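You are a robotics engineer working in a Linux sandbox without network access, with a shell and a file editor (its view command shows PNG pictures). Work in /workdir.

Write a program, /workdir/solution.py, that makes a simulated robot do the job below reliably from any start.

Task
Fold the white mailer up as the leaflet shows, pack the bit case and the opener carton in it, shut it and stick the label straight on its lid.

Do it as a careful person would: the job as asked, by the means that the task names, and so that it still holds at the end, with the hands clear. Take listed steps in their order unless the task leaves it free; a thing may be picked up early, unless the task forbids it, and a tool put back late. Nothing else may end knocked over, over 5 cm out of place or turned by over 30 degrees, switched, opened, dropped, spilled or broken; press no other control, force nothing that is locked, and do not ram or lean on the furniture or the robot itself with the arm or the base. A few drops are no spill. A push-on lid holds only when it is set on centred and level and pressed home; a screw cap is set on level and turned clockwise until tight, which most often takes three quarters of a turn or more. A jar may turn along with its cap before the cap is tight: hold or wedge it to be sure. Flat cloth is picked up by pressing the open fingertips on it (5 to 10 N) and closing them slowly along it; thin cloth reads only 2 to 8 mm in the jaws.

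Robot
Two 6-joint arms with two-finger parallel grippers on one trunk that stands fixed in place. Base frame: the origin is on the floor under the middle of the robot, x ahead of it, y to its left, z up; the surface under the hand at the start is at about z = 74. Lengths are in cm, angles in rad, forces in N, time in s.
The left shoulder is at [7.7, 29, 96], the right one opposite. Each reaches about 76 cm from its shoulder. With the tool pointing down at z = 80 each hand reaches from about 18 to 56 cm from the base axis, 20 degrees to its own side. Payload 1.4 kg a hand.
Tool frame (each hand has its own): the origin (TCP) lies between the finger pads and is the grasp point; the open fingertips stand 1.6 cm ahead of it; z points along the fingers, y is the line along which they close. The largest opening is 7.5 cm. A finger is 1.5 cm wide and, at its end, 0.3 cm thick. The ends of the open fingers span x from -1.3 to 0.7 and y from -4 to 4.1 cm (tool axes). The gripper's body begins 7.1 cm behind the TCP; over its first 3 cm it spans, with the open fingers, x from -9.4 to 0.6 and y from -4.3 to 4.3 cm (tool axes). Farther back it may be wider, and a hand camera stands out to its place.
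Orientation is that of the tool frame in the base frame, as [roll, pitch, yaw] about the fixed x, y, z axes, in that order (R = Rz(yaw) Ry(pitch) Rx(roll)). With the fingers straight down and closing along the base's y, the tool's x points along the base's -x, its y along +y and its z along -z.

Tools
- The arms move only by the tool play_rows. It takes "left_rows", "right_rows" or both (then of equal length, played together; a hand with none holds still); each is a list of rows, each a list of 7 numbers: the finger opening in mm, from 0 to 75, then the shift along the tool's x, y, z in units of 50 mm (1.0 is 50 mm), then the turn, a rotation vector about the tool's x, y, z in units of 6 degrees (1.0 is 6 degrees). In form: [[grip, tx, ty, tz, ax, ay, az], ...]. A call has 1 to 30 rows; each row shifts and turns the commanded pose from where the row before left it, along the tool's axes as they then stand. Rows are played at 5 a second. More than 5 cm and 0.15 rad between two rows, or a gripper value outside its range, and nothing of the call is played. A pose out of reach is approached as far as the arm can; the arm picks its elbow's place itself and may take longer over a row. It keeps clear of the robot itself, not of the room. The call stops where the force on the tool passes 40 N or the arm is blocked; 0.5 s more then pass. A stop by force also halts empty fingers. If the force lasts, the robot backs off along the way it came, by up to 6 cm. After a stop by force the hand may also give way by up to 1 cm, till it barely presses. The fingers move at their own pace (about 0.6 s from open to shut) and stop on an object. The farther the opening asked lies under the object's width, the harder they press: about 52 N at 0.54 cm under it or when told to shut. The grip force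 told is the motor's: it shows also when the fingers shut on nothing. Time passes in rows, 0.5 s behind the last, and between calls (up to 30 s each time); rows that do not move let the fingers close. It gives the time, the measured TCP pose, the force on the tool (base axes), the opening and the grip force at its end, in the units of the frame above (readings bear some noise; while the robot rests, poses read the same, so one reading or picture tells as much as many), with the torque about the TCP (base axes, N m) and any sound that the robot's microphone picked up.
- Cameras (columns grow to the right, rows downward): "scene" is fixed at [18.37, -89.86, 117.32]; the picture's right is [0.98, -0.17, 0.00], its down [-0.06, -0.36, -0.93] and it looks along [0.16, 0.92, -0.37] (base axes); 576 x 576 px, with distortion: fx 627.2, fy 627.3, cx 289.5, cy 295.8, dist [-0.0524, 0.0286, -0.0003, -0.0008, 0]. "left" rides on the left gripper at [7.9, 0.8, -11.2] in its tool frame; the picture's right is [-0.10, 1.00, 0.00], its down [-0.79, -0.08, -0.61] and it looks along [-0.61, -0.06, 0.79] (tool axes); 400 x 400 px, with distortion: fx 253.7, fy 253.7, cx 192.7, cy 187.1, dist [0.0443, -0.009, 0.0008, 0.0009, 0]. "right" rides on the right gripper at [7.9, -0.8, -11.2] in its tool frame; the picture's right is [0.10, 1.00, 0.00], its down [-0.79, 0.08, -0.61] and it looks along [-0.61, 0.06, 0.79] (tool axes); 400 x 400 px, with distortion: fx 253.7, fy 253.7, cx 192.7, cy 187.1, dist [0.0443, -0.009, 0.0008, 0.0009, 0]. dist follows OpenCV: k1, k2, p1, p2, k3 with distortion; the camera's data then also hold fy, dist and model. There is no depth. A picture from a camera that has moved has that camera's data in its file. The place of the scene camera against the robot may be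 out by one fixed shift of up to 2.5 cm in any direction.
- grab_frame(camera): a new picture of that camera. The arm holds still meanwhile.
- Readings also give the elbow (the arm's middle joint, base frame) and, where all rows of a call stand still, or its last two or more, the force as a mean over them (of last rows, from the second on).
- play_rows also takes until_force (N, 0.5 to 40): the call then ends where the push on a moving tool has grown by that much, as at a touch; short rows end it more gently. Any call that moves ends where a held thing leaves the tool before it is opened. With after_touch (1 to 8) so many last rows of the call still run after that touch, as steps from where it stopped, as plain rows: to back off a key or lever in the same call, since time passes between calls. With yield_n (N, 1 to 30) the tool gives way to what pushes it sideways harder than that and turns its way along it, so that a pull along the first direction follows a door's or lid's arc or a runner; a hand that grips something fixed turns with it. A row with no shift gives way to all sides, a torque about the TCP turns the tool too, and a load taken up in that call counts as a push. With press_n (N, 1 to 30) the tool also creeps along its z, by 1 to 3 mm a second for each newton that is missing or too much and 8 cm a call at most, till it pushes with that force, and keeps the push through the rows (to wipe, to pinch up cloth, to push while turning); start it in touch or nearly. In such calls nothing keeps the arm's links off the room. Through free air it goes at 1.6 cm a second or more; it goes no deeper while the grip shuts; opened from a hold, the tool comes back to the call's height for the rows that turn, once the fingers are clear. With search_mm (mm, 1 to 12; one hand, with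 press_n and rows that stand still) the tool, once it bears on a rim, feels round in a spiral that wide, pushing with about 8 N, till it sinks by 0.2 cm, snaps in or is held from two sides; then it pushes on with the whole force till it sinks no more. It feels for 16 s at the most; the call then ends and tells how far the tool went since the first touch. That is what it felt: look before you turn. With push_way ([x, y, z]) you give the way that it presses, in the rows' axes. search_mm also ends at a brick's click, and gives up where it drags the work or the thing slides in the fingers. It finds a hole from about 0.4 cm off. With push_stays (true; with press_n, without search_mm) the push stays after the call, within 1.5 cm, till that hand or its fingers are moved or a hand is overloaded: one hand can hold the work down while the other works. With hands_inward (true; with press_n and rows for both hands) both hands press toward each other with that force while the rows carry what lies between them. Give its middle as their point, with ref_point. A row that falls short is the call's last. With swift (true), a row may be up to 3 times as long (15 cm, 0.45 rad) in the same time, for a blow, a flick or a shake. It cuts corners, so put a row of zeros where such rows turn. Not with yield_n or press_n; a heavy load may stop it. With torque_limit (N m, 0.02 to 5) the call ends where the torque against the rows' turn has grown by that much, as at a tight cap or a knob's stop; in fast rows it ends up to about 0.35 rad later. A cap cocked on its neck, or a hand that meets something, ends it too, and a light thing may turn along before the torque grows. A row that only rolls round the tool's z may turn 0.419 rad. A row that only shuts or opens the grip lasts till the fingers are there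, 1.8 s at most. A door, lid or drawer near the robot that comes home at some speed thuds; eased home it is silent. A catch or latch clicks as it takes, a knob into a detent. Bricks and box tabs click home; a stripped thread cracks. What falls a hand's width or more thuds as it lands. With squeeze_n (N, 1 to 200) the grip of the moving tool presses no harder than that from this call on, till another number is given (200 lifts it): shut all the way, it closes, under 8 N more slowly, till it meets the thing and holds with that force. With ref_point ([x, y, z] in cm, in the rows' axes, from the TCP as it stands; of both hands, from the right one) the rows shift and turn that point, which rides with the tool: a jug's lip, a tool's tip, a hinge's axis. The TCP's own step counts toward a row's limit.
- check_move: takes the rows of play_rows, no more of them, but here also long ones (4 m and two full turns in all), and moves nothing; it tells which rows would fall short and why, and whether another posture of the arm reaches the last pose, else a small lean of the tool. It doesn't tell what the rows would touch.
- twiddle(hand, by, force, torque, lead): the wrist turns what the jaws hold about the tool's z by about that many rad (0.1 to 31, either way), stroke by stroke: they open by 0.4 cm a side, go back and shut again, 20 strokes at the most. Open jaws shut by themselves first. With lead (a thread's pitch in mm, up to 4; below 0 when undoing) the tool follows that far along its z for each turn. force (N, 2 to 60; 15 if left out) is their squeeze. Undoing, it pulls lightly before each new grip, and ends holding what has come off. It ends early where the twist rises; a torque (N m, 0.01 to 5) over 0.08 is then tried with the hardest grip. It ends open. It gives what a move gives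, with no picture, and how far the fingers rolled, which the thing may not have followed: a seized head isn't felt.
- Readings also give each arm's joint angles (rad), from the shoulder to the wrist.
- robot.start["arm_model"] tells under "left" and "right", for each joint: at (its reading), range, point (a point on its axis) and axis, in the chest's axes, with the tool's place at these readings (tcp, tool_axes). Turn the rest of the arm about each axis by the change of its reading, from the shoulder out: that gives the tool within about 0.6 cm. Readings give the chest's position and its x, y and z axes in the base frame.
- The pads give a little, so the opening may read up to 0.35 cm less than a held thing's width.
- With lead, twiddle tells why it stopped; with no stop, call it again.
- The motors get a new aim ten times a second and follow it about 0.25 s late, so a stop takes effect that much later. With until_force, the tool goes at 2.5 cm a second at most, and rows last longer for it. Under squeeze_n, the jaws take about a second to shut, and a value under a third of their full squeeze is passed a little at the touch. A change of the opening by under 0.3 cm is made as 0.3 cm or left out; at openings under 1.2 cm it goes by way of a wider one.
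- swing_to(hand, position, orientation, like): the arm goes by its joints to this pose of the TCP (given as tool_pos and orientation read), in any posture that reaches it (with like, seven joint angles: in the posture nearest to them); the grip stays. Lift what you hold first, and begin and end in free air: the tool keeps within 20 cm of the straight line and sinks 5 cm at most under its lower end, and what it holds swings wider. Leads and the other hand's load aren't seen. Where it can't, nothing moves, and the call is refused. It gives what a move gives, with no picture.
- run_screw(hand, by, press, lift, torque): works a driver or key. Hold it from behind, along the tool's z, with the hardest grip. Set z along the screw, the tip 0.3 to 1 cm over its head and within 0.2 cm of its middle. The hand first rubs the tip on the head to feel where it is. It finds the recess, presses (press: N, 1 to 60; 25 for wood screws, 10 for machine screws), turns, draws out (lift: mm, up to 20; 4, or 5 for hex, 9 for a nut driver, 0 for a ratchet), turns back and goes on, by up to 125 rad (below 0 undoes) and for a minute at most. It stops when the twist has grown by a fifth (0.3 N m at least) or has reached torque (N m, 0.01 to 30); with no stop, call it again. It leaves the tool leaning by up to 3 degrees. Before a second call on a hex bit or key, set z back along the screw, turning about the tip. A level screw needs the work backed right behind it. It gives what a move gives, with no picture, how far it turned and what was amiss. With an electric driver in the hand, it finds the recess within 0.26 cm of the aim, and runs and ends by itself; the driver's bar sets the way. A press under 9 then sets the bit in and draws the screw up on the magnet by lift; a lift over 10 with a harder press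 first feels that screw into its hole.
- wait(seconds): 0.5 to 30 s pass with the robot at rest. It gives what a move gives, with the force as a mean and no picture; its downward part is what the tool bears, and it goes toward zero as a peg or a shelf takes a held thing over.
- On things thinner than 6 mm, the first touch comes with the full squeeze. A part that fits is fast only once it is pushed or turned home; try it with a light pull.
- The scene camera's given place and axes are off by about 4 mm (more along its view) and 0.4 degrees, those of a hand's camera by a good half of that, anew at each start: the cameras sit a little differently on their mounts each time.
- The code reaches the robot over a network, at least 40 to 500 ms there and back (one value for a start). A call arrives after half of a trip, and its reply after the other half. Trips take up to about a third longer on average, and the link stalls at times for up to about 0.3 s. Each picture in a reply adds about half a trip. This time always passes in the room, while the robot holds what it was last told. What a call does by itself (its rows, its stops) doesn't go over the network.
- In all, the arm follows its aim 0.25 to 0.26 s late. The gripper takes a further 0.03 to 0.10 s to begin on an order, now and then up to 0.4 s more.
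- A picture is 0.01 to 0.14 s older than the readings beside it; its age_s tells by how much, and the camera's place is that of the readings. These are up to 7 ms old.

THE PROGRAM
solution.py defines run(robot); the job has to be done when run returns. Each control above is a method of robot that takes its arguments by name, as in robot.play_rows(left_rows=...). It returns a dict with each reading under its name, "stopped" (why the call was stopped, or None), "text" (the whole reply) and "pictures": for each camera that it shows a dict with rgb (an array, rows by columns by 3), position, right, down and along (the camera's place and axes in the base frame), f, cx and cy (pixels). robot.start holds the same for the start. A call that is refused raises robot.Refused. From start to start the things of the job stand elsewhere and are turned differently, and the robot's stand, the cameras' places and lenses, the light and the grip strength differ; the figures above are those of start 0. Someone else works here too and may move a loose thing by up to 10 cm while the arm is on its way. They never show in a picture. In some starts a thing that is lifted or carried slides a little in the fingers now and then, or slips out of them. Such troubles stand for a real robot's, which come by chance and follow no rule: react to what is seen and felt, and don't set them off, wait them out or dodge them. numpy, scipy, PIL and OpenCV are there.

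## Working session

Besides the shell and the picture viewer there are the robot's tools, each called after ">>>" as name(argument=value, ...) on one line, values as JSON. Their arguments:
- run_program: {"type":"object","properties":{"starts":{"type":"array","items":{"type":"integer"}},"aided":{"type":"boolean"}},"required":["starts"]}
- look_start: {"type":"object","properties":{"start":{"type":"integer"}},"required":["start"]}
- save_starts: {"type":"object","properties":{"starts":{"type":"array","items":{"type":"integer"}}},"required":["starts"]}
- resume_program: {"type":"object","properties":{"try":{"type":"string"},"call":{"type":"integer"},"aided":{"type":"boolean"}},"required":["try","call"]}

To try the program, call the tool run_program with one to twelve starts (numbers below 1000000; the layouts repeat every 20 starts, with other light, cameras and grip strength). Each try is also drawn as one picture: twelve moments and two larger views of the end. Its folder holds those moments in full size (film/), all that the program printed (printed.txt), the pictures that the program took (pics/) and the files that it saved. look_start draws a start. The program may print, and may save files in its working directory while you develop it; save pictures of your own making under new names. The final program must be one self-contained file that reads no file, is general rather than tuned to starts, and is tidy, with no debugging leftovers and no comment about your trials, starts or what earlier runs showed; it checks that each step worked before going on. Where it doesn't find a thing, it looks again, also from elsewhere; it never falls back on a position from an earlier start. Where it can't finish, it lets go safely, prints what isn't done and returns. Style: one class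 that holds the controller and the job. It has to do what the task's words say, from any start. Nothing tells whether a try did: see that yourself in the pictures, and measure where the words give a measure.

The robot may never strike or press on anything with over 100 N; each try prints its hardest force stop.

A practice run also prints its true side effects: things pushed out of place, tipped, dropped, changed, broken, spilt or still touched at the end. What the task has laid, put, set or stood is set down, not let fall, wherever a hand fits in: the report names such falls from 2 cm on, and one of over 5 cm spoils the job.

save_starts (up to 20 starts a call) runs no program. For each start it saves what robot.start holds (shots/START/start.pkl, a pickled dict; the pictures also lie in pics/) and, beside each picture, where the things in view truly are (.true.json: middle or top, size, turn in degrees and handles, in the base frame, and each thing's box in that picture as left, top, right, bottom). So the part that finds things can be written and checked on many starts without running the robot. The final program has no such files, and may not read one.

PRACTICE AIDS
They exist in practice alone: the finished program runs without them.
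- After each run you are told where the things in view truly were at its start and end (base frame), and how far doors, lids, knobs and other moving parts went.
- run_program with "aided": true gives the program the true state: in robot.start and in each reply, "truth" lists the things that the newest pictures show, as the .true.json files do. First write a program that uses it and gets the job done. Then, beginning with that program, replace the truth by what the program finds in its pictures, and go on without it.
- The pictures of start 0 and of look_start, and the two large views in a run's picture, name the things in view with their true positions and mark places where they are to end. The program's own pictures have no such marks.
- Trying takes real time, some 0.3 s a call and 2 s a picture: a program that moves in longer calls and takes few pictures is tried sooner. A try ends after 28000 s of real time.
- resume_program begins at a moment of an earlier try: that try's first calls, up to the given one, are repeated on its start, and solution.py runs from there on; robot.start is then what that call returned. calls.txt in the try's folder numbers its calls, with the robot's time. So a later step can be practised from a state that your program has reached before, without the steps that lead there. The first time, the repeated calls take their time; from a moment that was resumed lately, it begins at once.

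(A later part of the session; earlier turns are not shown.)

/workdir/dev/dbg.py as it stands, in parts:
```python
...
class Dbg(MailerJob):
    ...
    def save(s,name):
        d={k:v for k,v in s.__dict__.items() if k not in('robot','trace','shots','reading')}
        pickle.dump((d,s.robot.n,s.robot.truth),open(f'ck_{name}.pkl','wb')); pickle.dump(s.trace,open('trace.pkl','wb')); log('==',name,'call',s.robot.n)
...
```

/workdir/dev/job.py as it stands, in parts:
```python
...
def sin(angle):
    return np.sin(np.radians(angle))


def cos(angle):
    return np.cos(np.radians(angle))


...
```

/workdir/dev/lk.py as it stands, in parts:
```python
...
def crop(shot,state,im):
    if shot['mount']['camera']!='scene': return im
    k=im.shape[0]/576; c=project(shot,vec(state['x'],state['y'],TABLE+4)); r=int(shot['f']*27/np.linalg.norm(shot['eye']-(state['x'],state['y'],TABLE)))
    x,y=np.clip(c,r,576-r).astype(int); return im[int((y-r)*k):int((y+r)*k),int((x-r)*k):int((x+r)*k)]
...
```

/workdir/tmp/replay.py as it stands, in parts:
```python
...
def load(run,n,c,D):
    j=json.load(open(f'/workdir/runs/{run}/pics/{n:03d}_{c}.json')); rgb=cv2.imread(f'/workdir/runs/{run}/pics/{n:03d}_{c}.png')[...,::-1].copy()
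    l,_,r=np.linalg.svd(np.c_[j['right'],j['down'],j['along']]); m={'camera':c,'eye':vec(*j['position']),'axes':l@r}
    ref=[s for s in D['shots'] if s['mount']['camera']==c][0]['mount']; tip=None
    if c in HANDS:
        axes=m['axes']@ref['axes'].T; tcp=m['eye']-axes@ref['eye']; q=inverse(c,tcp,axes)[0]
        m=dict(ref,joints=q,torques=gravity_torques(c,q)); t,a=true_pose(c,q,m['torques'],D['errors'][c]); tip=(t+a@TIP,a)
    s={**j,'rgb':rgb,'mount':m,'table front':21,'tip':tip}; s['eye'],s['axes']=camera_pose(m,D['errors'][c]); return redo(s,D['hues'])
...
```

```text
truly, at the end (base frame, cm): white mailer middle [38.7, 10.2, 74.1], turned -78.0 degrees; label middle [39.1, 8.1, 80.4], turned -80.0 degrees; white mailer right wall top middle [40.5, 1.3, 80.5], turned to 79.7 degrees (shut 90.0, open 0.0); white mailer left wall top middle [36.9, 19.0, 80.5], turned to 78.5 degrees (shut 90.0, open 0.0); white mailer right outer wall middle [40.6, 1.0, 77.3], turned to 89.6 degrees (shut 90.0, open 0.0); white mailer left outer wall middle [36.8, 19.3, 77.3], turned to 89.7 degrees (shut 90.0, open 0.0); white mailer right inner wall middle [40.4, 1.7, 77.5], turned to 99.6 degrees (shut 90.0, open 0.0); white mailer left inner wall middle [36.9, 18.6, 77.5], turned to 100.7 degrees (shut 90.0, open 0.0); white mailer right lid wing middle [40.5, 2.3, 77.9], turned to 92.9 degrees (shut 90.0, open 0.0); white mailer lid middle [38.7, 10.2, 80.2], turned to 91.7 degrees (shut 90.0, open 0.0); white mailer tuck flap middle [33.7, 9.1, 77.2], turned to 87.8 degrees (shut 90.0, open 0.0); white mailer front wall middle [33.4, 9.1, 77.3], turned to 89.6 degrees (shut 90.0, open 0.0); white mailer back wall middle [43.9, 11.3, 77.3], turned to 90.8 degrees (shut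 90.0, open 0.0); label feeder middle [47.8, -37.5, 77.7], turned -123.0 degrees; white mailer leaflet middle [72.2, -2.5, 87.3], turned -105.0 degrees
truly, parts that move: white mailer left inner wall turns from 90 (shut) to 0 (open) degrees: 0 at the start, 0 to 118 on the way, 100.7 at the end; white mailer right outer wall turns from 90 (shut) to 0 (open) degrees: -0 at the start, -0 to 90.4 on the way, 89.6 at the end; white mailer left wall top turns from 90 (shut) to 0 (open) degrees: 0 at the start, 0 to 80.5 on the way, 78.5 at the end; white mailer right wall top turns from 90 (shut) to 0 (open) degrees: 0 at the start, 0 to 89.7 on the way, 79.7 at the end; white mailer right back ear turns from 90 (shut) to 0 (open) degrees: 0 at the start, -75.3 to 151.1 on the way, 89.5 at the end; white mailer left outer wall turns from 90 (shut) to 0 (open) degrees: -0 at the start, -0 to 90.4 on the way, 89.7 at the end; white mailer right inner wall turns from 90 (shut) to 0 (open) degrees: 0 at the start, 0 to 116.8 on the way, 99.6 at the end; white mailer right front ear turns from 90 (shut) to 0 (open) degrees: -0 at the start, -70.2 to 146.5 on the way, 89.5 at the end

start 218: the program ran to its end; ended at 896 s after 476 calls; force stops 0; side effects: none; picture: runs/140_start218/film.png
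truly, at the start (base frame, cm): white mailer middle [32.4, -14.1, 74.1], turned -94.0 degrees; bit case middle [30.2, 26.9, 74.9], turned -120.0 degrees; white mailer inside top [32.8, -14.1, 74.3], turned -94.0 degrees; opener carton middle [43.7, 27.2, 74.9], turned -145.0 degrees; label middle [37.3, -42.8, 81.5], turned -74.0 degrees; white mailer right outer wall middle [31.5, -26.5, 74.1], turned to -0.0 degrees (shut 90.0, open 0.0); white mailer left inner wall middle [33.9, 5.3, 74.1], turned to 0.0 degrees (shut 90.0, open 0.0); white mailer left wall top middle [33.6, 1.9, 74.1], turned to 0.0 degrees (shut 90.0, open 0.0); white mailer right wall top middle [31.2, -30.0, 74.1], turned to 0.0 degrees (shut 90.0, open 0.0); white mailer left front ear middle [24.9, -2.1, 74.1], turned to -0.0 degrees (shut 90.0, open 0.0); white mailer right back ear middle [39.9, -26.0, 74.1], turned to 0.0 degrees (shut 90.0, open 0.0); white mailer left outer wall middle [33.4, -1.6, 74.1], turned to -0.0 degrees (shut 90.0, open 0.0); white mailer right front ear middle [23.2, -24.8, 74.1], turned to -0.0 degrees (shut 90.0, open 0.0); white mailer right inner wall middle [30.9, -33.4, 74.1], turned to 0.0 degrees (shut 90.0, open 0.0); white mailer back wall middle [41.0, -14.7, 74.1], turned to -0.0 degrees (shut 90.0, open 0.0); white mailer front wall middle [23.9, -13.4, 74.1], turned to 0.0 degrees (shut 90.0, open 0.0)
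truly, at the end (base frame, cm): white mailer middle [38.9, 7.4, 74.1], turned -86.0 degrees; label middle [39.4, 5.7, 80.4], turned -88.0 degrees; white mailer left wall top middle [38.3, 16.4, 80.5], turned to 79.1 degrees (shut 90.0, open 0.0); white mailer right wall top middle [39.5, -1.6, 80.5], turned to 79.9 degrees (shut 90.0, open 0.0); white mailer left outer wall middle [38.3, 16.7, 77.3], turned to 89.6 degrees (shut 90.0, open 0.0); white mailer right outer wall middle [39.5, -1.9, 77.3], turned to 89.6 degrees (shut 90.0, open 0.0); white mailer left inner wall middle [38.3, 16.0, 77.5], turned to 100.2 degrees (shut 90.0, open 0.0); white mailer right front ear middle [36.4, -1.8, 77.2], turned to 89.5 degrees (shut 90.0, open 0.0); white mailer right inner wall middle [39.5, -1.2, 77.5], turned to 99.3 degrees (shut 90.0, open 0.0); white mailer right lid wing middle [39.7, -0.4, 77.9], turned to 99.5 degrees (shut 90.0, open 0.0); white mailer lid middle [39.1, 7.4, 80.2], turned to 92.8 degrees (shut 90.0, open 0.0); white mailer tuck flap middle [33.9, 7.1, 77.2], turned to 86.6 degrees (shut 90.0, open 0.0); white mailer front wall middle [33.5, 7.0, 77.3], turned to 88.6 degrees (shut 90.0, open 0.0); white mailer back wall middle [44.3, 7.8, 77.3], turned to 89.7 degrees (shut 90.0, open 0.0); label feeder middle [41.4, -41.6, 77.7], turned -74.0 degrees; white mailer leaflet middle [72.2, -5.7, 87.3], turned -83.0 degrees
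truly, parts that move: white mailer right outer wall turns from 90 (shut) to 0 (open) degrees: -0 at the start, -0 to 90.4 on the way, 89.6 at the end; white mailer left inner wall turns from 90 (shut) to 0 (open) degrees: 0 at the start, 0 to 114.1 on the way, 100.2 at the end; white mailer left wall top turns from 90 (shut) to 0 (open) degrees: 0 at the start, 0 to 80.9 on the way, 79.1 at the end; white mailer right wall top turns from 90 (shut) to 0 (open) degrees: 0 at the start, 0 to 89.8 on the way, 79.9 at the end; white mailer left front ear turns from 90 (shut) to 0 (open) degrees: -0 at the start, -68 to 144.3 on the way, 89.5 at the end; white mailer right back ear turns from 90 (shut) to 0 (open) degrees: 0 at the start, -75.6 to 149.7 on the way, 89.5 at the end; white mailer left outer wall turns from 90 (shut) to 0 (open) degrees: -0 at the start, -0 to 90.4 on the way, 89.6 at the end; white mailer right front ear turns from 90 (shut) to 0 (open) degrees: -0 at the start, -68 to 144.5 on the way, 89.5 at the end

start 219: the program ran to its end; ended at 815 s after 496 calls; force stops 0; side effects: none; picture: runs/140_start219/film.png
truly, at the start (base frame, cm): white mailer middle [40.9, -11.5, 74.1], turned -59.0 degrees; bit case middle [45.6, 32.0, 74.9], turned 14.0 degrees; white mailer inside top [41.2, -11.3, 74.3], turned -59.0 degrees; opener carton middle [52.5, 23.3, 74.9], turned -169.0 degrees; label middle [50.0, -42.5, 81.5], turned -65.0 degrees; white mailer left inner wall middle [30.8, 5.1, 74.1], turned to 0.0 degrees (shut 90.0, open 0.0); white mailer left wall top middle [32.6, 2.2, 74.1], turned to 0.0 degrees (shut 90.0, open 0.0); white mailer left outer wall middle [34.4, -0.8, 74.1], turned to -0.0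 degrees (shut 90.0, open 0.0); white mailer left back ear middle [42.2, 2.6, 74.1], turned to 0.0 degrees (shut 90.0, open 0.0); white mailer front wall middle [33.6, -15.9, 74.1], turned to 0.0 degrees (shut 90.0, open 0.0); white mailer left front ear middle [27.8, -6.2, 74.1], turned to -0.0 degrees (shut 90.0, open 0.0); white mailer left lid wing middle [49.9, 6.3, 74.1], turned to 0.0 degrees (shut 90.0, open 0.0); white mailer right front ear middle [39.6, -25.6, 74.1], turned to -0.0 degrees (shut 90.0, open 0.0); white mailer back wall middle [48.2, -7.0, 74.1], turned to -0.0 degrees (shut 90.0, open 0.0); white mailer right outer wall middle [47.4, -22.2, 74.1], turned to -0.0 degrees (shut 90.0, open 0.0); white mailer lid middle [55.4, -2.7, 74.1], turned to -0.0 degrees (shut 90.0, open 0.0)
truly, at the end (base frame, cm): white mailer middle [39.6, 9.3, 74.1], turned -81.0 degrees; label middle [40.2, 7.5, 80.4], turned -82.0 degrees; white mailer right wall top middle [41.1, 0.4, 80.5], turned to 79.9 degrees (shut 90.0, open 0.0); white mailer left wall top middle [38.1, 18.2, 80.5], turned to 77.9 degrees (shut 90.0, open 0.0); white mailer right outer wall middle [41.1, 0.1, 77.3], turned to 89.6 degrees (shut 90.0, open 0.0); white mailer left outer wall middle [38.1, 18.5, 77.3], turned to 89.7 degrees (shut 90.0, open 0.0); white mailer right inner wall middle [41.0, 0.8, 77.5], turned to 99.4 degrees (shut 90.0, open 0.0); white mailer right lid wing middle [41.1, 1.4, 77.9], turned to 94.4 degrees (shut 90.0, open 0.0); white mailer left inner wall middle [38.2, 17.9, 77.5], turned to 101.3 degrees (shut 90.0, open 0.0); white mailer left lid wing middle [38.5, 17.3, 77.9], turned to 94.8 degrees (shut 90.0, open 0.0); white mailer lid middle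 [39.7, 9.3, 80.2], turned to 91.7 degrees (shut 90.0, open 0.0); white mailer tuck flap middle [34.5, 8.5, 77.2], turned to 87.8 degrees (shut 90.0, open 0.0); white mailer front wall middle [34.3, 8.4, 77.3], turned to 89.6 degrees (shut 90.0, open 0.0); white mailer back wall middle [44.9, 10.2, 77.3], turned to 90.8 degrees (shut 90.0, open 0.0); label feeder middle [53.9, -40.7, 77.7], turned -65.0 degrees; white mailer leaflet middle [81.5, -5.4, 87.3], turned -101.0 degrees
truly, parts that move: white mailer left inner wall turns from 90 (shut) to 0 (open) degrees: 0 at the start, 0 to 117.3 on the way, 101.3 at the end; white mailer left wall top turns from 90 (shut) to 0 (open) degrees: 0 at the start, 0 to 81.3 on the way, 77.9 at the end; white mailer left outer wall turns from 90 (shut) to 0 (open) degrees: -0 at the start, -0 to 90.4 on the way, 89.7 at the end; white mailer left back ear turns from 90 (shut) to 0 (open) degrees: 0 at the start, -78.1 to 151.7 on the way, 89.5 at the end; white mailer front wall turns from 90 (shut) to 0 (open) degrees: 0 at the start, 0 to 158.4 on the way, 89.6 at the end; white mailer left front ear turns from 90 (shut) to 0 (open) degrees: -0 at the start, -69.4 to 139.7 on the way, 89.5 at the end; white mailer left lid wing turns from 90 (shut) to 0 (open) degrees: 0 at the start, 0 to 172 on the way, 94.8 at the end; white mailer right front ear turns from 90 (shut) to 0 (open) degrees: -0 at the start, -69.4 to 142.6 on the way, 89.5 at the end

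start 220: the program ran to its end; ended at 804 s after 496 calls; force stops 0; side effects: none; picture: runs/140_start220/film.png
truly, at the start (base frame, cm): white mailer middle [29.2, -3.4, 74.1], turned -81.0 degrees; bit case middle [27.1, 31.7, 74.9], turned 56.0 degrees; white mailer inside top [29.6, -3.3, 74.3], turned -81.0 degrees; opener carton middle [38.3, 27.7, 74.9], turned 87.0 degrees; label middle [36.3, -43.3, 81.5], turned -115.0 degrees; white mailer right outer wall middle [31.0, -15.8, 74.1], turned to -0.0 degrees (shut 90.0, open 0.0); white mailer right back ear middle [39.2, -13.4, 74.1], turned to 0.0 degrees (shut 90.0, open 0.0); white mailer right wall top middle [31.6, -19.2, 74.1], turned to 0.0 degrees (shut 90.0, open 0.0); white mailer back wall middle [37.6, -2.1, 74.1], turned to -0.0 degrees (shut 90.0, open 0.0); white mailer right front ear middle [22.6, -15.9, 74.1], turned to -0.0 degrees (shut 90.0, open 0.0); white mailer right inner wall middle [32.1, -22.6, 74.1], turned to 0.0 degrees (shut 90.0, open 0.0); white mailer front wall middle [20.8, -4.7, 74.1], turned to 0.0 degrees (shut 90.0, open 0.0); white mailer right lid wing middle [47.5, -11.3, 74.1], turned to 0.0 degrees (shut 90.0, open 0.0); white mailer lid middle [45.9, -0.9, 74.1], turned to -0.0 degrees (shut 90.0, open 0.0); white mailer left outer wall middle [27.3, 9.0, 74.1], turned to -0.0 degrees (shut 90.0, open 0.0); white mailer left wall top middle [26.8, 12.4, 74.1], turned to 0.0 degrees (shut 90.0, open 0.0)
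truly, at the end (base frame, cm): white mailer middle [38.4, 9.8, 74.1], turned -78.0 degrees; label middle [38.8, 8.0, 80.4], turned -79.0 degrees; white mailer right wall top middle [40.2, 0.9, 80.5], turned to 79.6 degrees (shut 90.0, open 0.0); white mailer left wall top middle [36.5, 18.6, 80.5], turned to 78.0 degrees (shut 90.0, open 0.0); white mailer right outer wall middle [40.3, 0.6, 77.3], turned to 89.6 degrees (shut 90.0, open 0.0); white mailer left outer wall middle [36.4, 18.9, 77.3], turned to 89.7 degrees (shut 90.0, open 0.0); white mailer right inner wall middle [40.1, 1.3, 77.5], turned to 99.6 degrees (shut 90.0, open 0.0); white mailer left inner wall middle [36.6, 18.2, 77.5], turned to 101.2 degrees (shut 90.0, open 0.0); white mailer right lid wing middle [40.1, 1.8, 77.9], turned to 92.1 degrees (shut 90.0, open 0.0); white mailer lid middle [38.4, 9.8, 80.2], turned to 91.3 degrees (shut 90.0, open 0.0); white mailer tuck flap middle [33.3, 8.7, 77.2], turned to 88.3 degrees (shut 90.0, open 0.0); white mailer front wall middle [33.0, 8.6, 77.3], turned to 89.2 degrees (shut 90.0, open 0.0); white mailer back wall middle [43.6, 10.9, 77.3], turned to 91.2 degrees (shut 90.0, open 0.0); white mailer leaflet middle [69.3, -0.8, 87.3], turned -84.0 degrees; label feeder middle [40.2, -45.1, 77.7], turned -115.0 degrees
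truly, parts that move: white mailer right outer wall turns from 90 (shut) to 0 (open) degrees: -0 at the start, -0 to 90.4 on the way, 89.6 at the end; white mailer right back ear turns from 90 (shut) to 0 (open) degrees: 0 at the start, -74.7 to 146.7 on the way, 89.5 at the end; white mailer right wall top turns from 90 (shut) to 0 (open) degrees: 0 at the start, 0 to 89 on the way, 79.6 at the end; white mailer back wall turns from 90 (shut) to 0 (open) degrees: -0 at the start, -0 to 161.4 on the way, 91.2 at the end; white mailer right front ear turns from 90 (shut) to 0 (open) degrees: -0 at the start, -63.1 to 145.6 on the way, 89.5 at the end; white mailer right inner wall turns from 90 (shut) to 0 (open) degrees: 0 at the start, 0 to 116.6 on the way, 99.6 at the end; white mailer front wall turns from 90 (shut) to 0 (open) degrees: 0 at the start, 0 to 156.5 on the way, 89.2 at the end; white mailer right lid wing turns from 90 (shut) to 0 (open) degrees: 0 at the start, 0 to 158.2 on the way, 92.1 at the end

start 221: the program ran to its end; ended at 873 s after 537 calls; force stops 0; side effects: none; picture: runs/140_start221/film.png
truly, at the start (base frame, cm): white mailer middle [26.0, -4.1, 74.1], turned -115.0 degrees; bit case middle [33.3, 34.1, 74.9], turned 139.0 degrees; white mailer inside top [26.4, -4.3, 74.3], turned -115.0 degrees; opener carton middle [43.6, 26.9, 74.9], turned 86.0 degrees; label middle [39.2, -40.0, 81.5], turned -74.0 degrees; white mailer back wall middle [33.8, -7.8, 74.1], turned to -0.0 degrees (shut 90.0, open 0.0); white mailer right back ear middle [28.7, -18.0, 74.1], turned to 0.0 degrees (shut 90.0, open 0.0); white mailer lid middle [41.3, -11.4, 74.1], turned to -0.0 degrees (shut 90.0, open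 0.0); white mailer right lid wing middle [36.8, -20.9, 74.1], turned to 0.0 degrees (shut 90.0, open 0.0); white mailer right outer wall middle [20.7, -15.4, 74.1], turned to -0.0 degrees (shut 90.0, open 0.0); white mailer right wall top middle [19.2, -18.5, 74.1], turned to 0.0 degrees (shut 90.0, open 0.0); white mailer left back ear middle [38.5, 2.5, 74.1], turned to 0.0 degrees (shut 90.0, open 0.0); white mailer front wall middle [18.4, -0.4, 74.1], turned to 0.0 degrees (shut 90.0, open 0.0); white mailer left lid wing middle [45.9, -1.9, 74.1], turned to 0.0 degrees (shut 90.0, open 0.0); white mailer right inner wall middle [17.7, -21.6, 74.1], turned to 0.0 degrees (shut 90.0, open 0.0); white mailer tuck flap middle [48.6, -14.8, 74.1], turned to -0.0 degrees (shut 90.0, open 0.0)
truly, at the end (base frame, cm): white mailer middle [38.5, 10.2, 74.1], turned -79.0 degrees; label middle [38.7, 8.4, 80.4], turned -79.0 degrees; white mailer right wall top middle [40.3, 1.3, 80.5], turned to 79.9 degrees (shut 90.0, open 0.0); white mailer left wall top middle [36.7, 19.0, 80.5], turned to 77.8 degrees (shut 90.0, open 0.0); white mailer right outer wall middle [40.3, 1.0, 77.3], turned to 89.6 degrees (shut 90.0, open 0.0); white mailer left outer wall middle [36.7, 19.3, 77.3], turned to 89.7 degrees (shut 90.0, open 0.0); white mailer right inner wall middle [40.2, 1.7, 77.5], turned to 99.3 degrees (shut 90.0, open 0.0); white mailer right lid wing middle [40.3, 2.3, 77.9], turned to 93.3 degrees (shut 90.0, open 0.0); white mailer left inner wall middle [36.8, 18.6, 77.5], turned to 101.4 degrees (shut 90.0, open 0.0); white mailer left front ear middle [33.7, 18.4, 77.2], turned to 89.5 degrees (shut 90.0, open 0.0); white mailer left lid wing middle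 [37.1, 17.9, 77.9], turned to 98.2 degrees (shut 90.0, open 0.0); white mailer lid middle [38.6, 10.2, 80.2], turned to 92.0 degrees (shut 90.0, open 0.0); white mailer tuck flap middle [33.5, 9.2, 77.2], turned to 87.6 degrees (shut 90.0, open 0.0); white mailer front wall middle [33.2, 9.1, 77.3], turned to 89.0 degrees (shut 90.0, open 0.0); white mailer back wall middle [43.8, 11.2, 77.3], turned to 90.6 degrees (shut 90.0, open 0.0); white mailer leaflet middle [70.5, -6.5, 87.3], turned -82.0 degrees
truly, parts that move: white mailer back wall turns from 90 (shut) to 0 (open) degrees: -0 at the start, -0 to 162.2 on the way, 90.6 at the end; white mailer right back ear turns from 90 (shut) to 0 (open) degrees: 0 at the start, -76 to 142.8 on the way, 89.5 at the end; white mailer lid turns from 90 (shut) to 0 (open) degrees: -0 at the start, -54.6 to 92.2 on the way, 92 at the end; white mailer right lid wing turns from 90 (shut) to 0 (open) degrees: 0 at the start, 0 to 162.3 on the way, 93.3 at the end; white mailer right outer wall turns from 90 (shut) to 0 (open) degrees: -0 at the start, -0 to 90.4 on the way, 89.6 at the end; white mailer right wall top turns from 90 (shut) to 0 (open) degrees: 0 at the start, 0 to 89.3 on the way, 79.9 at the end; white mailer left back ear turns from 90 (shut) to 0 (open) degrees: 0 at the start, -76 to 150.4 on the way, 89.5 at the end; white mailer front wall turns from 90 (shut) to 0 (open) degrees: 0 at the start, 0 to 157.4 on the way, 89 at the end
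Trying to make room: the bit case has moved.

start 222: the program ran to its end; ended at 803 s after 484 calls; force stops 0; side effects: none; picture: runs/140_start222/film.png
truly, at the start (base frame, cm): white mailer middle [30.3, -7.4, 74.1], turned -85.0 degrees; bit case middle [33.4, 30.1, 74.9], turned -5.0 degrees; white mailer inside top [30.7, -7.3, 74.3], turned -85.0 degrees; opener carton middle [50.4, 23.3, 74.9], turned 141.0 degrees; label middle [44.4, -43.2, 81.5], turned -68.0 degrees; white mailer right outer wall middle [31.4, -19.8, 74.1], turned to -0.0 degrees (shut 90.0, open 0.0); white mailer right front ear middle [22.9, -19.4, 74.1], turned to -0.0 degrees (shut 90.0, open 0.0); white mailer right wall top middle [31.7, -23.3, 74.1], turned to 0.0 degrees (shut 90.0, open 0.0); white mailer front wall middle [21.9, -8.1, 74.1], turned to 0.0 degrees (shut 90.0, open 0.0); white mailer right inner wall middle [32.0, -26.7, 74.1], turned to 0.0 degrees (shut 90.0, open 0.0); white mailer right back ear middle [39.7, -18.0, 74.1], turned to 0.0 degrees (shut 90.0, open 0.0); white mailer left wall top middle [29.0, 8.5, 74.1], turned to 0.0 degrees (shut 90.0, open 0.0); white mailer left outer wall middle [29.3, 5.1, 74.1], turned to -0.0 degrees (shut 90.0, open 0.0); white mailer left inner wall middle [28.7, 12.0, 74.1], turned to 0.0 degrees (shut 90.0, open 0.0); white mailer left front ear middle [21.0, 3.2, 74.1], turned to -0.0 degrees (shut 90.0, open 0.0); white mailer back wall middle [38.9, -6.7, 74.1], turned to -0.0 degrees (shut 90.0, open 0.0)
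truly, at the end (base frame, cm): white mailer middle [38.3, 10.5, 74.1], turned -76.0 degrees; label middle [38.6, 8.6, 80.4], turned -75.0 degrees; white mailer left wall top middle [36.1, 19.2, 80.5], turned to 78.5 degrees (shut 90.0, open 0.0); white mailer right wall top middle [40.6, 1.7, 80.5], turned to 80.2 degrees (shut 90.0, open 0.0); white mailer left outer wall middle [36.0, 19.5, 77.3], turned to 89.7 degrees (shut 90.0, open 0.0); white mailer right outer wall middle [40.7, 1.4, 77.3], turned to 89.6 degrees (shut 90.0, open 0.0); white mailer left inner wall middle [36.2, 18.8, 77.5], turned to 100.7 degrees (shut 90.0, open 0.0); white mailer right front ear middle [37.5, 0.9, 77.3], turned to 89.5 degrees (shut 90.0, open 0.0); white mailer right inner wall middle [40.5, 2.1, 77.5], turned to 99.0 degrees (shut 90.0, open 0.0); white mailer left lid wing middle [36.6, 18.1, 77.9], turned to 98.7 degrees (shut 90.0, open 0.0); white mailer right lid wing middle [40.6, 2.6, 77.9], turned to 91.5 degrees (shut 90.0, open 0.0); white mailer lid middle [38.5, 10.5, 80.2], turned to 92.4 degrees (shut 90.0, open 0.0); white mailer tuck flap middle [33.4, 9.2, 77.2], turned to 87.0 degrees (shut 90.0, open 0.0); white mailer front wall middle [32.9, 9.1, 77.3], turned to 87.0 degrees (shut 90.0, open 0.0); white mailer back wall middle [43.6, 11.8, 77.3], turned to 90.1 degrees (shut 90.0, open 0.0); white mailer leaflet middle [75.7, -9.0, 87.3], turned -102.0 degrees
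truly, parts that move: white mailer right outer wall turns from 90 (shut) to 0 (open) degrees: -0 at the start, -0 to 90.4 on the way, 89.6 at the end; white mailer right front ear turns from 90 (shut) to 0 (open) degrees: -0 at the start, -67.6 to 144.1 on the way, 89.5 at the end; white mailer right wall top turns from 90 (shut) to 0 (open) degrees: 0 at the start, 0 to 89.6 on the way, 80.2 at the end; white mailer front wall turns from 90 (shut) to 0 (open) degrees: 0 at the start, -0.2 to 157.8 on the way, 87 at the end; white mailer right inner wall turns from 90 (shut) to 0 (open) degrees: 0 at the start, 0 to 110.1 on the way, 99 at the end; white mailer right back ear turns from 90 (shut) to 0 (open) degrees: 0 at the start, -77.1 to 143 on the way, 89.5 at the end; white mailer left wall top turns from 90 (shut) to 0 (open) degrees: 0 at the start, 0 to 80.5 on the way, 78.5 at the end; white mailer left outer wall turns from 90 (shut) to 0 (open) degrees: -0 at the start, -0.2 to 90.4 on the way, 89.7 at the end

start 223: the program ran to its end; ended at 812 s after 460 calls; force stops 0; side effects: none; picture: runs/140_start223/film.png
truly, at the start (base frame, cm): white mailer middle [36.9, -8.0, 74.1], turned -98.0 degrees; bit case middle [37.9, 34.3, 74.9], turned -5.0 degrees; white mailer inside top [37.3, -8.0, 74.3], turned -98.0 degrees; opener carton middle [52.6, 39.4, 74.9], turned 30.0 degrees; label middle [50.0, -32.7, 81.5], turned -69.0 degrees; white mailer right front ear middle [27.1, -18.2, 74.1], turned to -0.0 degrees (shut 90.0, open 0.0); white mailer left inner wall middle [39.5, 11.2, 74.1], turned to 0.0 degrees (shut 90.0, open 0.0); white mailer front wall middle [28.5, -6.9, 74.1], turned to 0.0 degrees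 (shut 90.0, open 0.0); white mailer right outer wall middle [35.3, -20.4, 74.1], turned to -0.0 degrees (shut 90.0, open 0.0); white mailer left wall top middle [39.0, 7.9, 74.1], turned to 0.0 degrees (shut 90.0, open 0.0); white mailer right wall top middle [34.8, -23.8, 74.1], turned to 0.0 degrees (shut 90.0, open 0.0); white mailer left outer wall middle [38.5, 4.4, 74.1], turned to -0.0 degrees (shut 90.0, open 0.0); white mailer left front ear middle [30.1, 4.4, 74.1], turned to -0.0 degrees (shut 90.0, open 0.0); white mailer right inner wall middle [34.4, -27.2, 74.1], turned to 0.0 degrees (shut 90.0, open 0.0); white mailer right back ear middle [43.8, -20.4, 74.1], turned to 0.0 degrees (shut 90.0, open 0.0); white mailer back wall middle [45.4, -9.1, 74.1], turned to -0.0 degrees (shut 90.0, open 0.0)
truly, at the end (base frame, cm): white mailer middle [38.8, 10.0, 74.1], turned -78.0 degrees; label middle [38.8, 8.3, 80.4], turned -77.0 degrees; white mailer right wall top middle [40.7, 1.2, 80.5], turned to 79.6 degrees (shut 90.0, open 0.0); white mailer left wall top middle [36.9, 18.8, 80.5], turned to 79.0 degrees (shut 90.0, open 0.0); white mailer right outer wall middle [40.8, 0.9, 77.3], turned to 89.6 degrees (shut 90.0, open 0.0); white mailer left outer wall middle [36.8, 19.1, 77.3], turned to 89.7 degrees (shut 90.0, open 0.0); white mailer right inner wall middle [40.6, 1.6, 77.5], turned to 99.6 degrees (shut 90.0, open 0.0); white mailer right lid wing middle [40.7, 2.1, 77.9], turned to 93.1 degrees (shut 90.0, open 0.0); white mailer left inner wall middle [37.0, 18.5, 77.5], turned to 100.2 degrees (shut 90.0, open 0.0); white mailer left front ear middle [33.9, 18.2, 77.2], turned to 89.5 degrees (shut 90.0, open 0.0); white mailer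 left lid wing middle [37.3, 17.8, 77.9], turned to 96.7 degrees (shut 90.0, open 0.0); white mailer lid middle [38.9, 10.0, 80.2], turned to 91.5 degrees (shut 90.0, open 0.0); white mailer tuck flap middle [33.8, 8.9, 77.2], turned to 88.1 degrees (shut 90.0, open 0.0); white mailer front wall middle [33.5, 8.9, 77.3], turned to 89.4 degrees (shut 90.0, open 0.0); white mailer back wall middle [44.0, 11.1, 77.3], turned to 91.0 degrees (shut 90.0, open 0.0); label feeder middle [54.0, -31.1, 77.7], turned -69.0 degrees
truly, parts that move: white mailer right front ear turns from 90 (shut) to 0 (open) degrees: -0 at the start, -65.9 to 145.9 on the way, 89.5 at the end; white mailer left inner wall turns from 90 (shut) to 0 (open) degrees: 0 at the start, 0 to 119.8 on the way, 100.2 at the end; white mailer front wall turns from 90 (shut) to 0 (open) degrees: 0 at the start, 0 to 157.3 on the way, 89.4 at the end; white mailer right outer wall turns from 90 (shut) to 0 (open) degrees: -0 at the start, -0 to 90.4 on the way, 89.6 at the end; white mailer left wall top turns from 90 (shut) to 0 (open) degrees: 0 at the start, 0 to 81.2 on the way, 79 at the end; white mailer right wall top turns from 90 (shut) to 0 (open) degrees: 0 at the start, 0 to 89.4 on the way, 79.6 at the end; white mailer left outer wall turns from 90 (shut) to 0 (open) degrees: -0 at the start, -0 to 90.4 on the way, 89.7 at the end; white mailer left front ear turns from 90 (shut) to 0 (open) degrees: -0 at the start, -65.9 to 141.9 on the way, 89.5 at the end
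```

```bash
cd /workdir && cmp solution.py dev/final_140.py && ls runs/140_start213 runs/140_start213/film && ls runs/140_start213/pics | tail -70 | tr '\n' ' '; tail -5 runs/140_start213/calls.txt | cut -c1-200; cat runs/140_start213/printed.txt
```

```text
runs/140_start213:
calls.txt
film
film.png
pics
printed.txt
solution.py

runs/140_start213/film:
00_0s.png
01_39s.png
02_89s.png
03_163s.png
04_236s.png
05_336s.png
06_433s.png
07_502s.png
08_564s.png
09_654s.png
10_755s.png
11_848s.png
463_scene.json 463_scene.png 476_left.json 476_left.png 477_right.json 477_right.png 478_scene.json 478_scene.png 482_left.json 482_left.png 483_right.json 483_right.png 484_scene.json 484_scene.png 497_left.json 497_left.png 498_right.json 498_right.png 499_scene.json 499_scene.png 502_left.json 502_left.png 509_left.json 509_left.png 510_right.json 510_right.png 511_scene.json 511_scene.png 524_left.json 524_left.png 525_right.json 525_right.png 526_scene.json 526_scene.png 542_left.json 542_left.png 543_right.json 543_right.png 544_scene.json 544_scene.png 546_right.json 546_right.png 548_right.json 548_right.png 553_right.json 553_right.png 556_left.json 556_left.png 558_left.json 558_left.png 559_right.json 559_right.png 560_scene.json 560_scene.png 571_left.json 571_left.png 573_left.json 573_left.png 574_right.json 574_right.png 575_scene.json 575_scene.png 586_left.json 586_left.png 587_right.json 587_right.png 588_scene.json 588_scene.png 590_left.json 590_left.png 551 841.6 s grab_frame
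552 841.6 s grab_frame
553 845.0 s play_rows
554 845.1 s grab_frame
555 848.1 s play_rows
Trying to make room: the bit case has moved.
Trying to fold the wings: the opener carton has slid under a wing.
```

```bash
cd /workdir && python3 - <<'E'
import numpy as np
# start: lid middle, left/right outer wall middles, label middle, label turn
D={212:((39.3,10.1),(37.5,19.3),(41.0,1.0),(39.2,8.3),-80),213:((41.1,11.7),(39.7,21.0),(42.5,2.5),(42.0,10.2),-81),
214:((39.8,10.8),(38.3,20.1),(41.3,1.6),(39.7,8.9),-81),215:((38.7,8.2),(37.3,17.5),(40.0,-1.0),(39.2,6.5),-83),
216:((39.1,8.5),(37.3,17.6),(40.7,-0.7),(39.3,7.0),-80),217:((38.7,10.2),(36.8,19.3),(40.6,1.0),(39.1,8.1),-80),
218:((39.1,7.4),(38.3,16.7),(39.5,-1.9),(39.4,5.7),-88),219:((39.7,9.3),(38.1,18.5),(41.1,0.1),(40.2,7.5),-82),
220:((38.4,9.8),(36.4,18.9),(40.3,0.6),(38.8,8.0),-79),221:((38.6,10.2),(36.7,19.3),(40.3,1.0),(38.7,8.4),-79),
222:((38.5,10.5),(36.0,19.5),(40.7,1.4),(38.6,8.6),-75),223:((38.9,10.0),(36.8,19.1),(40.8,0.9),(38.8,8.3),-77)}
for s,(c,l,r,p,t) in D.items():
    d=np.subtract(l,r); yaw=np.degrees(np.arctan2(d[1],d[0]))-90; a=np.radians(yaw); v=np.subtract(p,c)
    print(s,'label on lid at',round(v@(np.cos(a),np.sin(a)),1),round(v@(-np.sin(a),np.cos(a)),1),'skew',round(t+90-yaw,1))
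E
```

```text
212 label on lid at -0.4 -1.7 skew -0.8
213 label on lid at 0.7 -1.6 skew 0.4
214 label on lid at -0.4 -1.9 skew -0.2
215 label on lid at 0.2 -1.8 skew -1.3
216 label on lid at -0.1 -1.5 skew -0.5
217 label on lid at -0.0 -2.1 skew -1.7
218 label on lid at 0.2 -1.7 skew -1.7
219 label on lid at 0.2 -1.9 skew -1.3
220 label on lid at 0.0 -1.8 skew -1.0
221 label on lid at -0.2 -1.8 skew -0.1
222 label on lid at -0.4 -1.9 skew 0.4
223 label on lid at -0.5 -1.6 skew 0.6
```

```bash
cd /workdir && cat > tmp/montage.py <<'E'
import sys,glob,json,numpy as np
from PIL import Image,ImageDraw
run=sys.argv[1]; dirs=sorted(glob.glob(f'/workdir/runs/{run}_start*')); S=210
out=Image.new('RGB',(6*S,S*((len(dirs)+2)//3)))
for i,d in enumerate(dirs):
    files=sorted(glob.glob(d+'/pics/*_left.png')); inside=None
    for f in files[len(files)//2:]:
        j=json.load(open(f[:-4]+'.json')); j=j.get('camera',j) if isinstance(j.get('camera'),dict) else j
        p=j['position']; a=np.asarray(Image.open(f).convert('RGB'),float)+2
        g=np.log(a[...,1]/a[...,0]); lit=a.mean(2)>30
        if p[1]<20 and p[2]>92 and ((g<-0.55)&lit).sum()>2500: inside=inside or f
    for k,f in enumerate((inside,files[-1])):
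        if f:
            im=Image.open(f).convert('RGB').resize((S,S)); ImageDraw.Draw(im).text((3,3),d[-3:]+' '+f.split('/')[-1][:3],fill=(255,255,0))
            out.paste(im,((i%3*2+k)*S,i//3*S))
out.save(f'/workdir/tmp/montage_{run}.png')
E
cat runs/140_start213/pics/590_left.json | head -c 500; python3 tmp/montage.py 140
```

```text
{"position": [31.47, 11.18, 104.68], "right": [0.061, 0.9954, -0.0732], "down": [0.7429, 0.0037, 0.6693], "along": [0.6666, -0.0952, -0.7394], "f": 253.7, "cx": 192.7, "cy": 187.1, "fy": 253.7, "dist": [0.0443, -0.009, 0.0008, 0.0009, 0], "model": "radial", "age_s": 0.019}
```

View /workdir/tmp/montage_140.png

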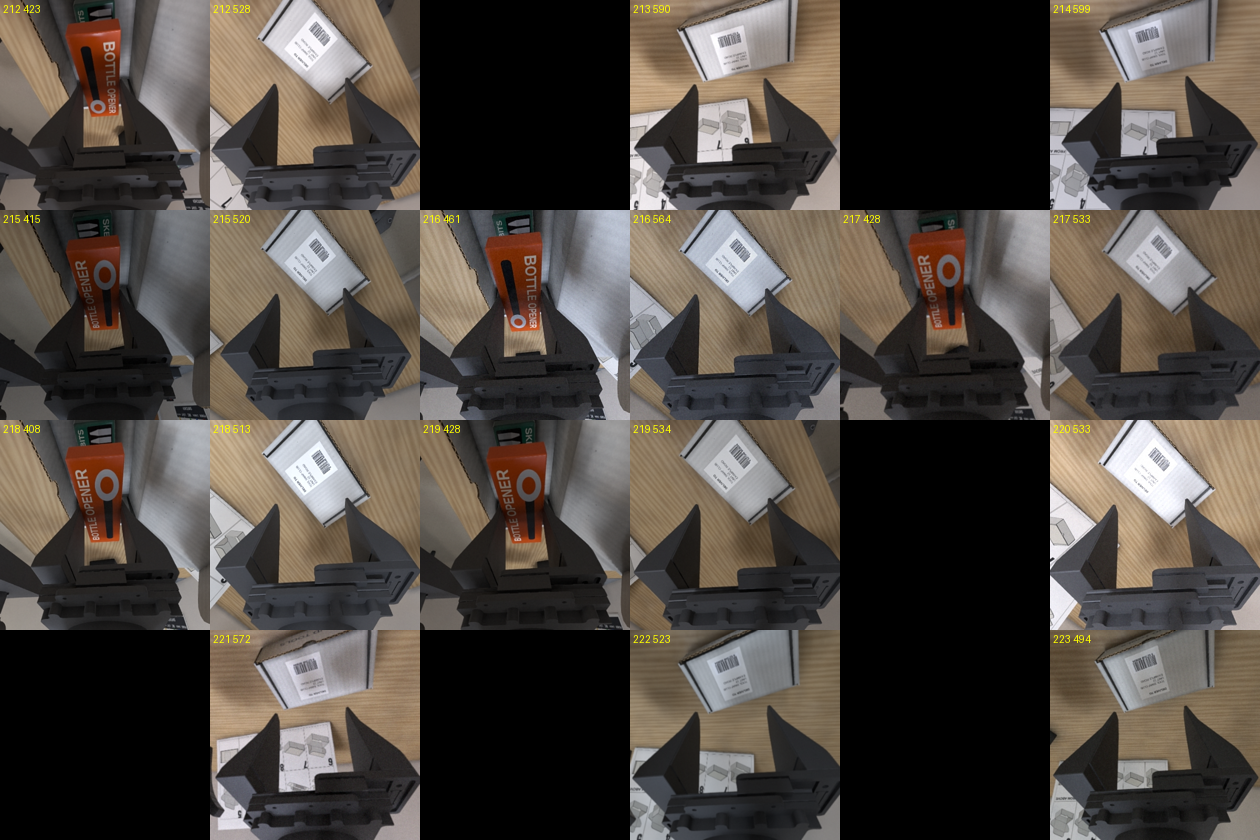

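```bash
cd /workdir && cat > tmp/montage.py <<'E'
import sys,glob,json,numpy as np
from PIL import Image,ImageDraw
run=sys.argv[1]; dirs=sorted(glob.glob(f'/workdir/runs/{run}_start*')); S=210
out=Image.new('RGB',(6*S,S*((len(dirs)+2)//3)))
def counts(f):
    a=np.asarray(Image.open(f).convert('RGB'),float)+2; g=np.log(a[...,1]/a[...,0]); lit=a.mean(2)>22
    return ((g<-0.55)&lit).sum(),((g>0.25)&lit).sum()
for i,d in enumerate(dirs):
    files=sorted(glob.glob(d+'/pics/*_left.png')); files=files[len(files)//2:]
    near=[f for f in files if json.load(open(f[:-4]+'.json'))['position'][1]<27]
    case=max(near,key=lambda f:counts(f)[1] if counts(f)[0]<300 and json.load(open(f[:-4]+'.json'))['position'][2]>92 else 0)
    rights=[f for f in sorted(glob.glob(d+'/pics/*_right.png')) if f.split('/')[-1]>case.split('/')[-1] and counts(f)[0]>400]
    carton=max(rights[-3:],key=lambda f:counts(f)[1]) if rights else None
    for k,f in enumerate((case,carton)):
        if f:
            im=Image.open(f).convert('RGB').crop((60,0,340,280)).point(lambda v:255*(v/255)**0.7).resize((S,S)); ImageDraw.Draw(im).text((3,3),d[-3:]+' '+f.split('/')[-1][:3],fill=(255,255,0))
            out.paste(im,((i%3*2+k)*S,i//3*S))
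out.save(f'/workdir/tmp/montage_{run}.png')
E
python3 tmp/montage.py 140
```

```text
(no output)
```

View /workdir/tmp/montage_140.png

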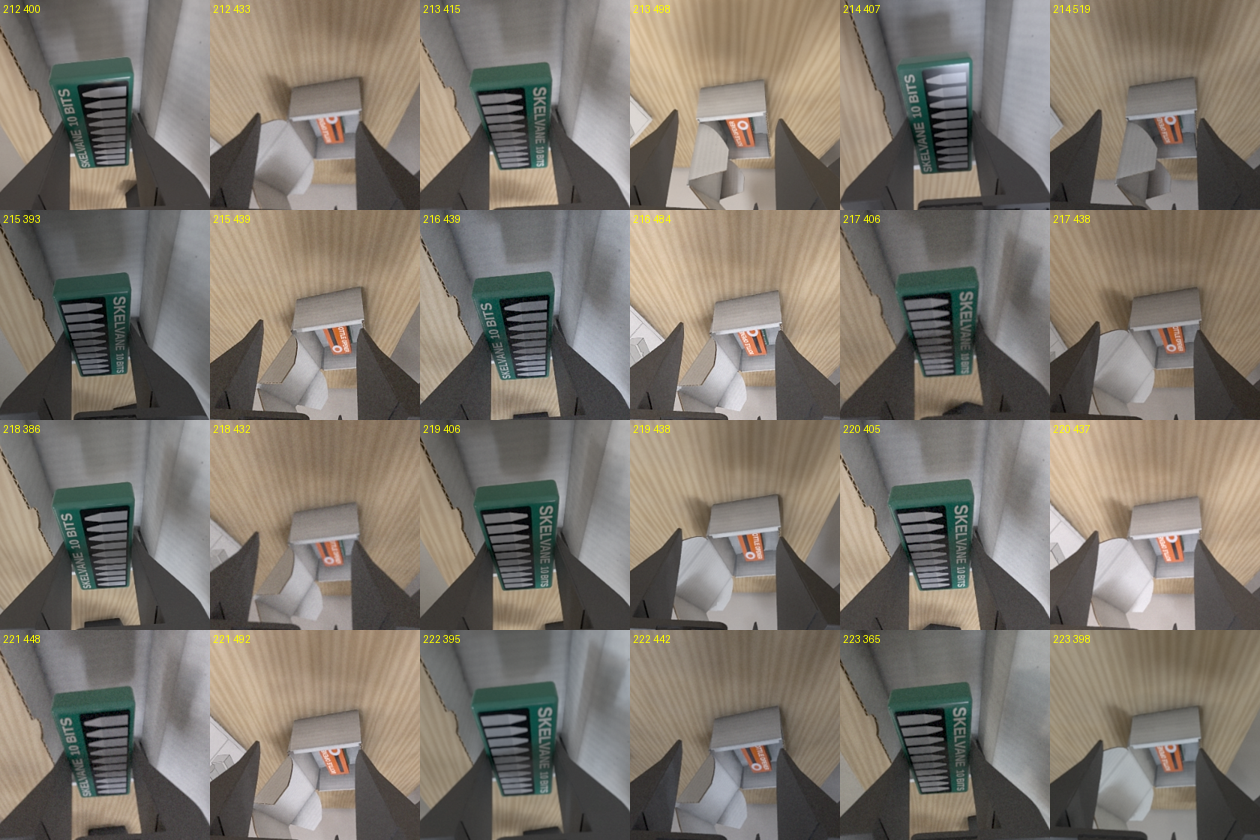

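```bash
cd /workdir && python3 - <<'E'
import glob,numpy as np
from PIL import Image,ImageDraw
for d in sorted(glob.glob('runs/140_start*')):
    f=sorted(glob.glob(d+'/pics/*_scene.png'))[-1]; a=np.asarray(Image.open(f).convert('RGB'),float)+2; g=np.log(a[...,1]/a[...,0]); lit=a.mean(2)>35
    print(d[-3:],'orange',((g<-0.65)&lit).sum(),'green',((g>0.35)&lit).sum(),end=' | ')
out=Image.new('RGB',(7*180,2*180))
for r,(s,lo) in enumerate(((213,440),(214,455))):
    fs=[f for f in sorted(glob.glob(f'runs/140_start{s}/pics/*_scene.png')) if int(f.split('/')[-1][:3])>=lo][:7]
    for i,f in enumerate(fs):
        a=Image.open(f).convert('RGB'); w,h=a.size
        im=a.crop((int(w*.27),int(h*.38),int(w*.57),int(h*.68))).resize((180,180),Image.BICUBIC); ImageDraw.Draw(im).text((3,3),f'{s} '+f.split('/')[-1][:3],fill=(255,255,0)); out.paste(im,(i*180,r*180))
out.save('tmp/slid.png')
E
```

```text
212 orange 1 green 0 | 213 orange 2 green 0 | 214 orange 1 green 0 | 215 orange 1 green 0 | 216 orange 0 green 47 | 217 orange 0 green 0 | 218 orange 0 green 0 | 219 orange 0 green 0 | 220 orange 0 green 0 | 221 orange 0 green 0 | 222 orange 0 green 0 | 223 orange 0 green 0 | 
```

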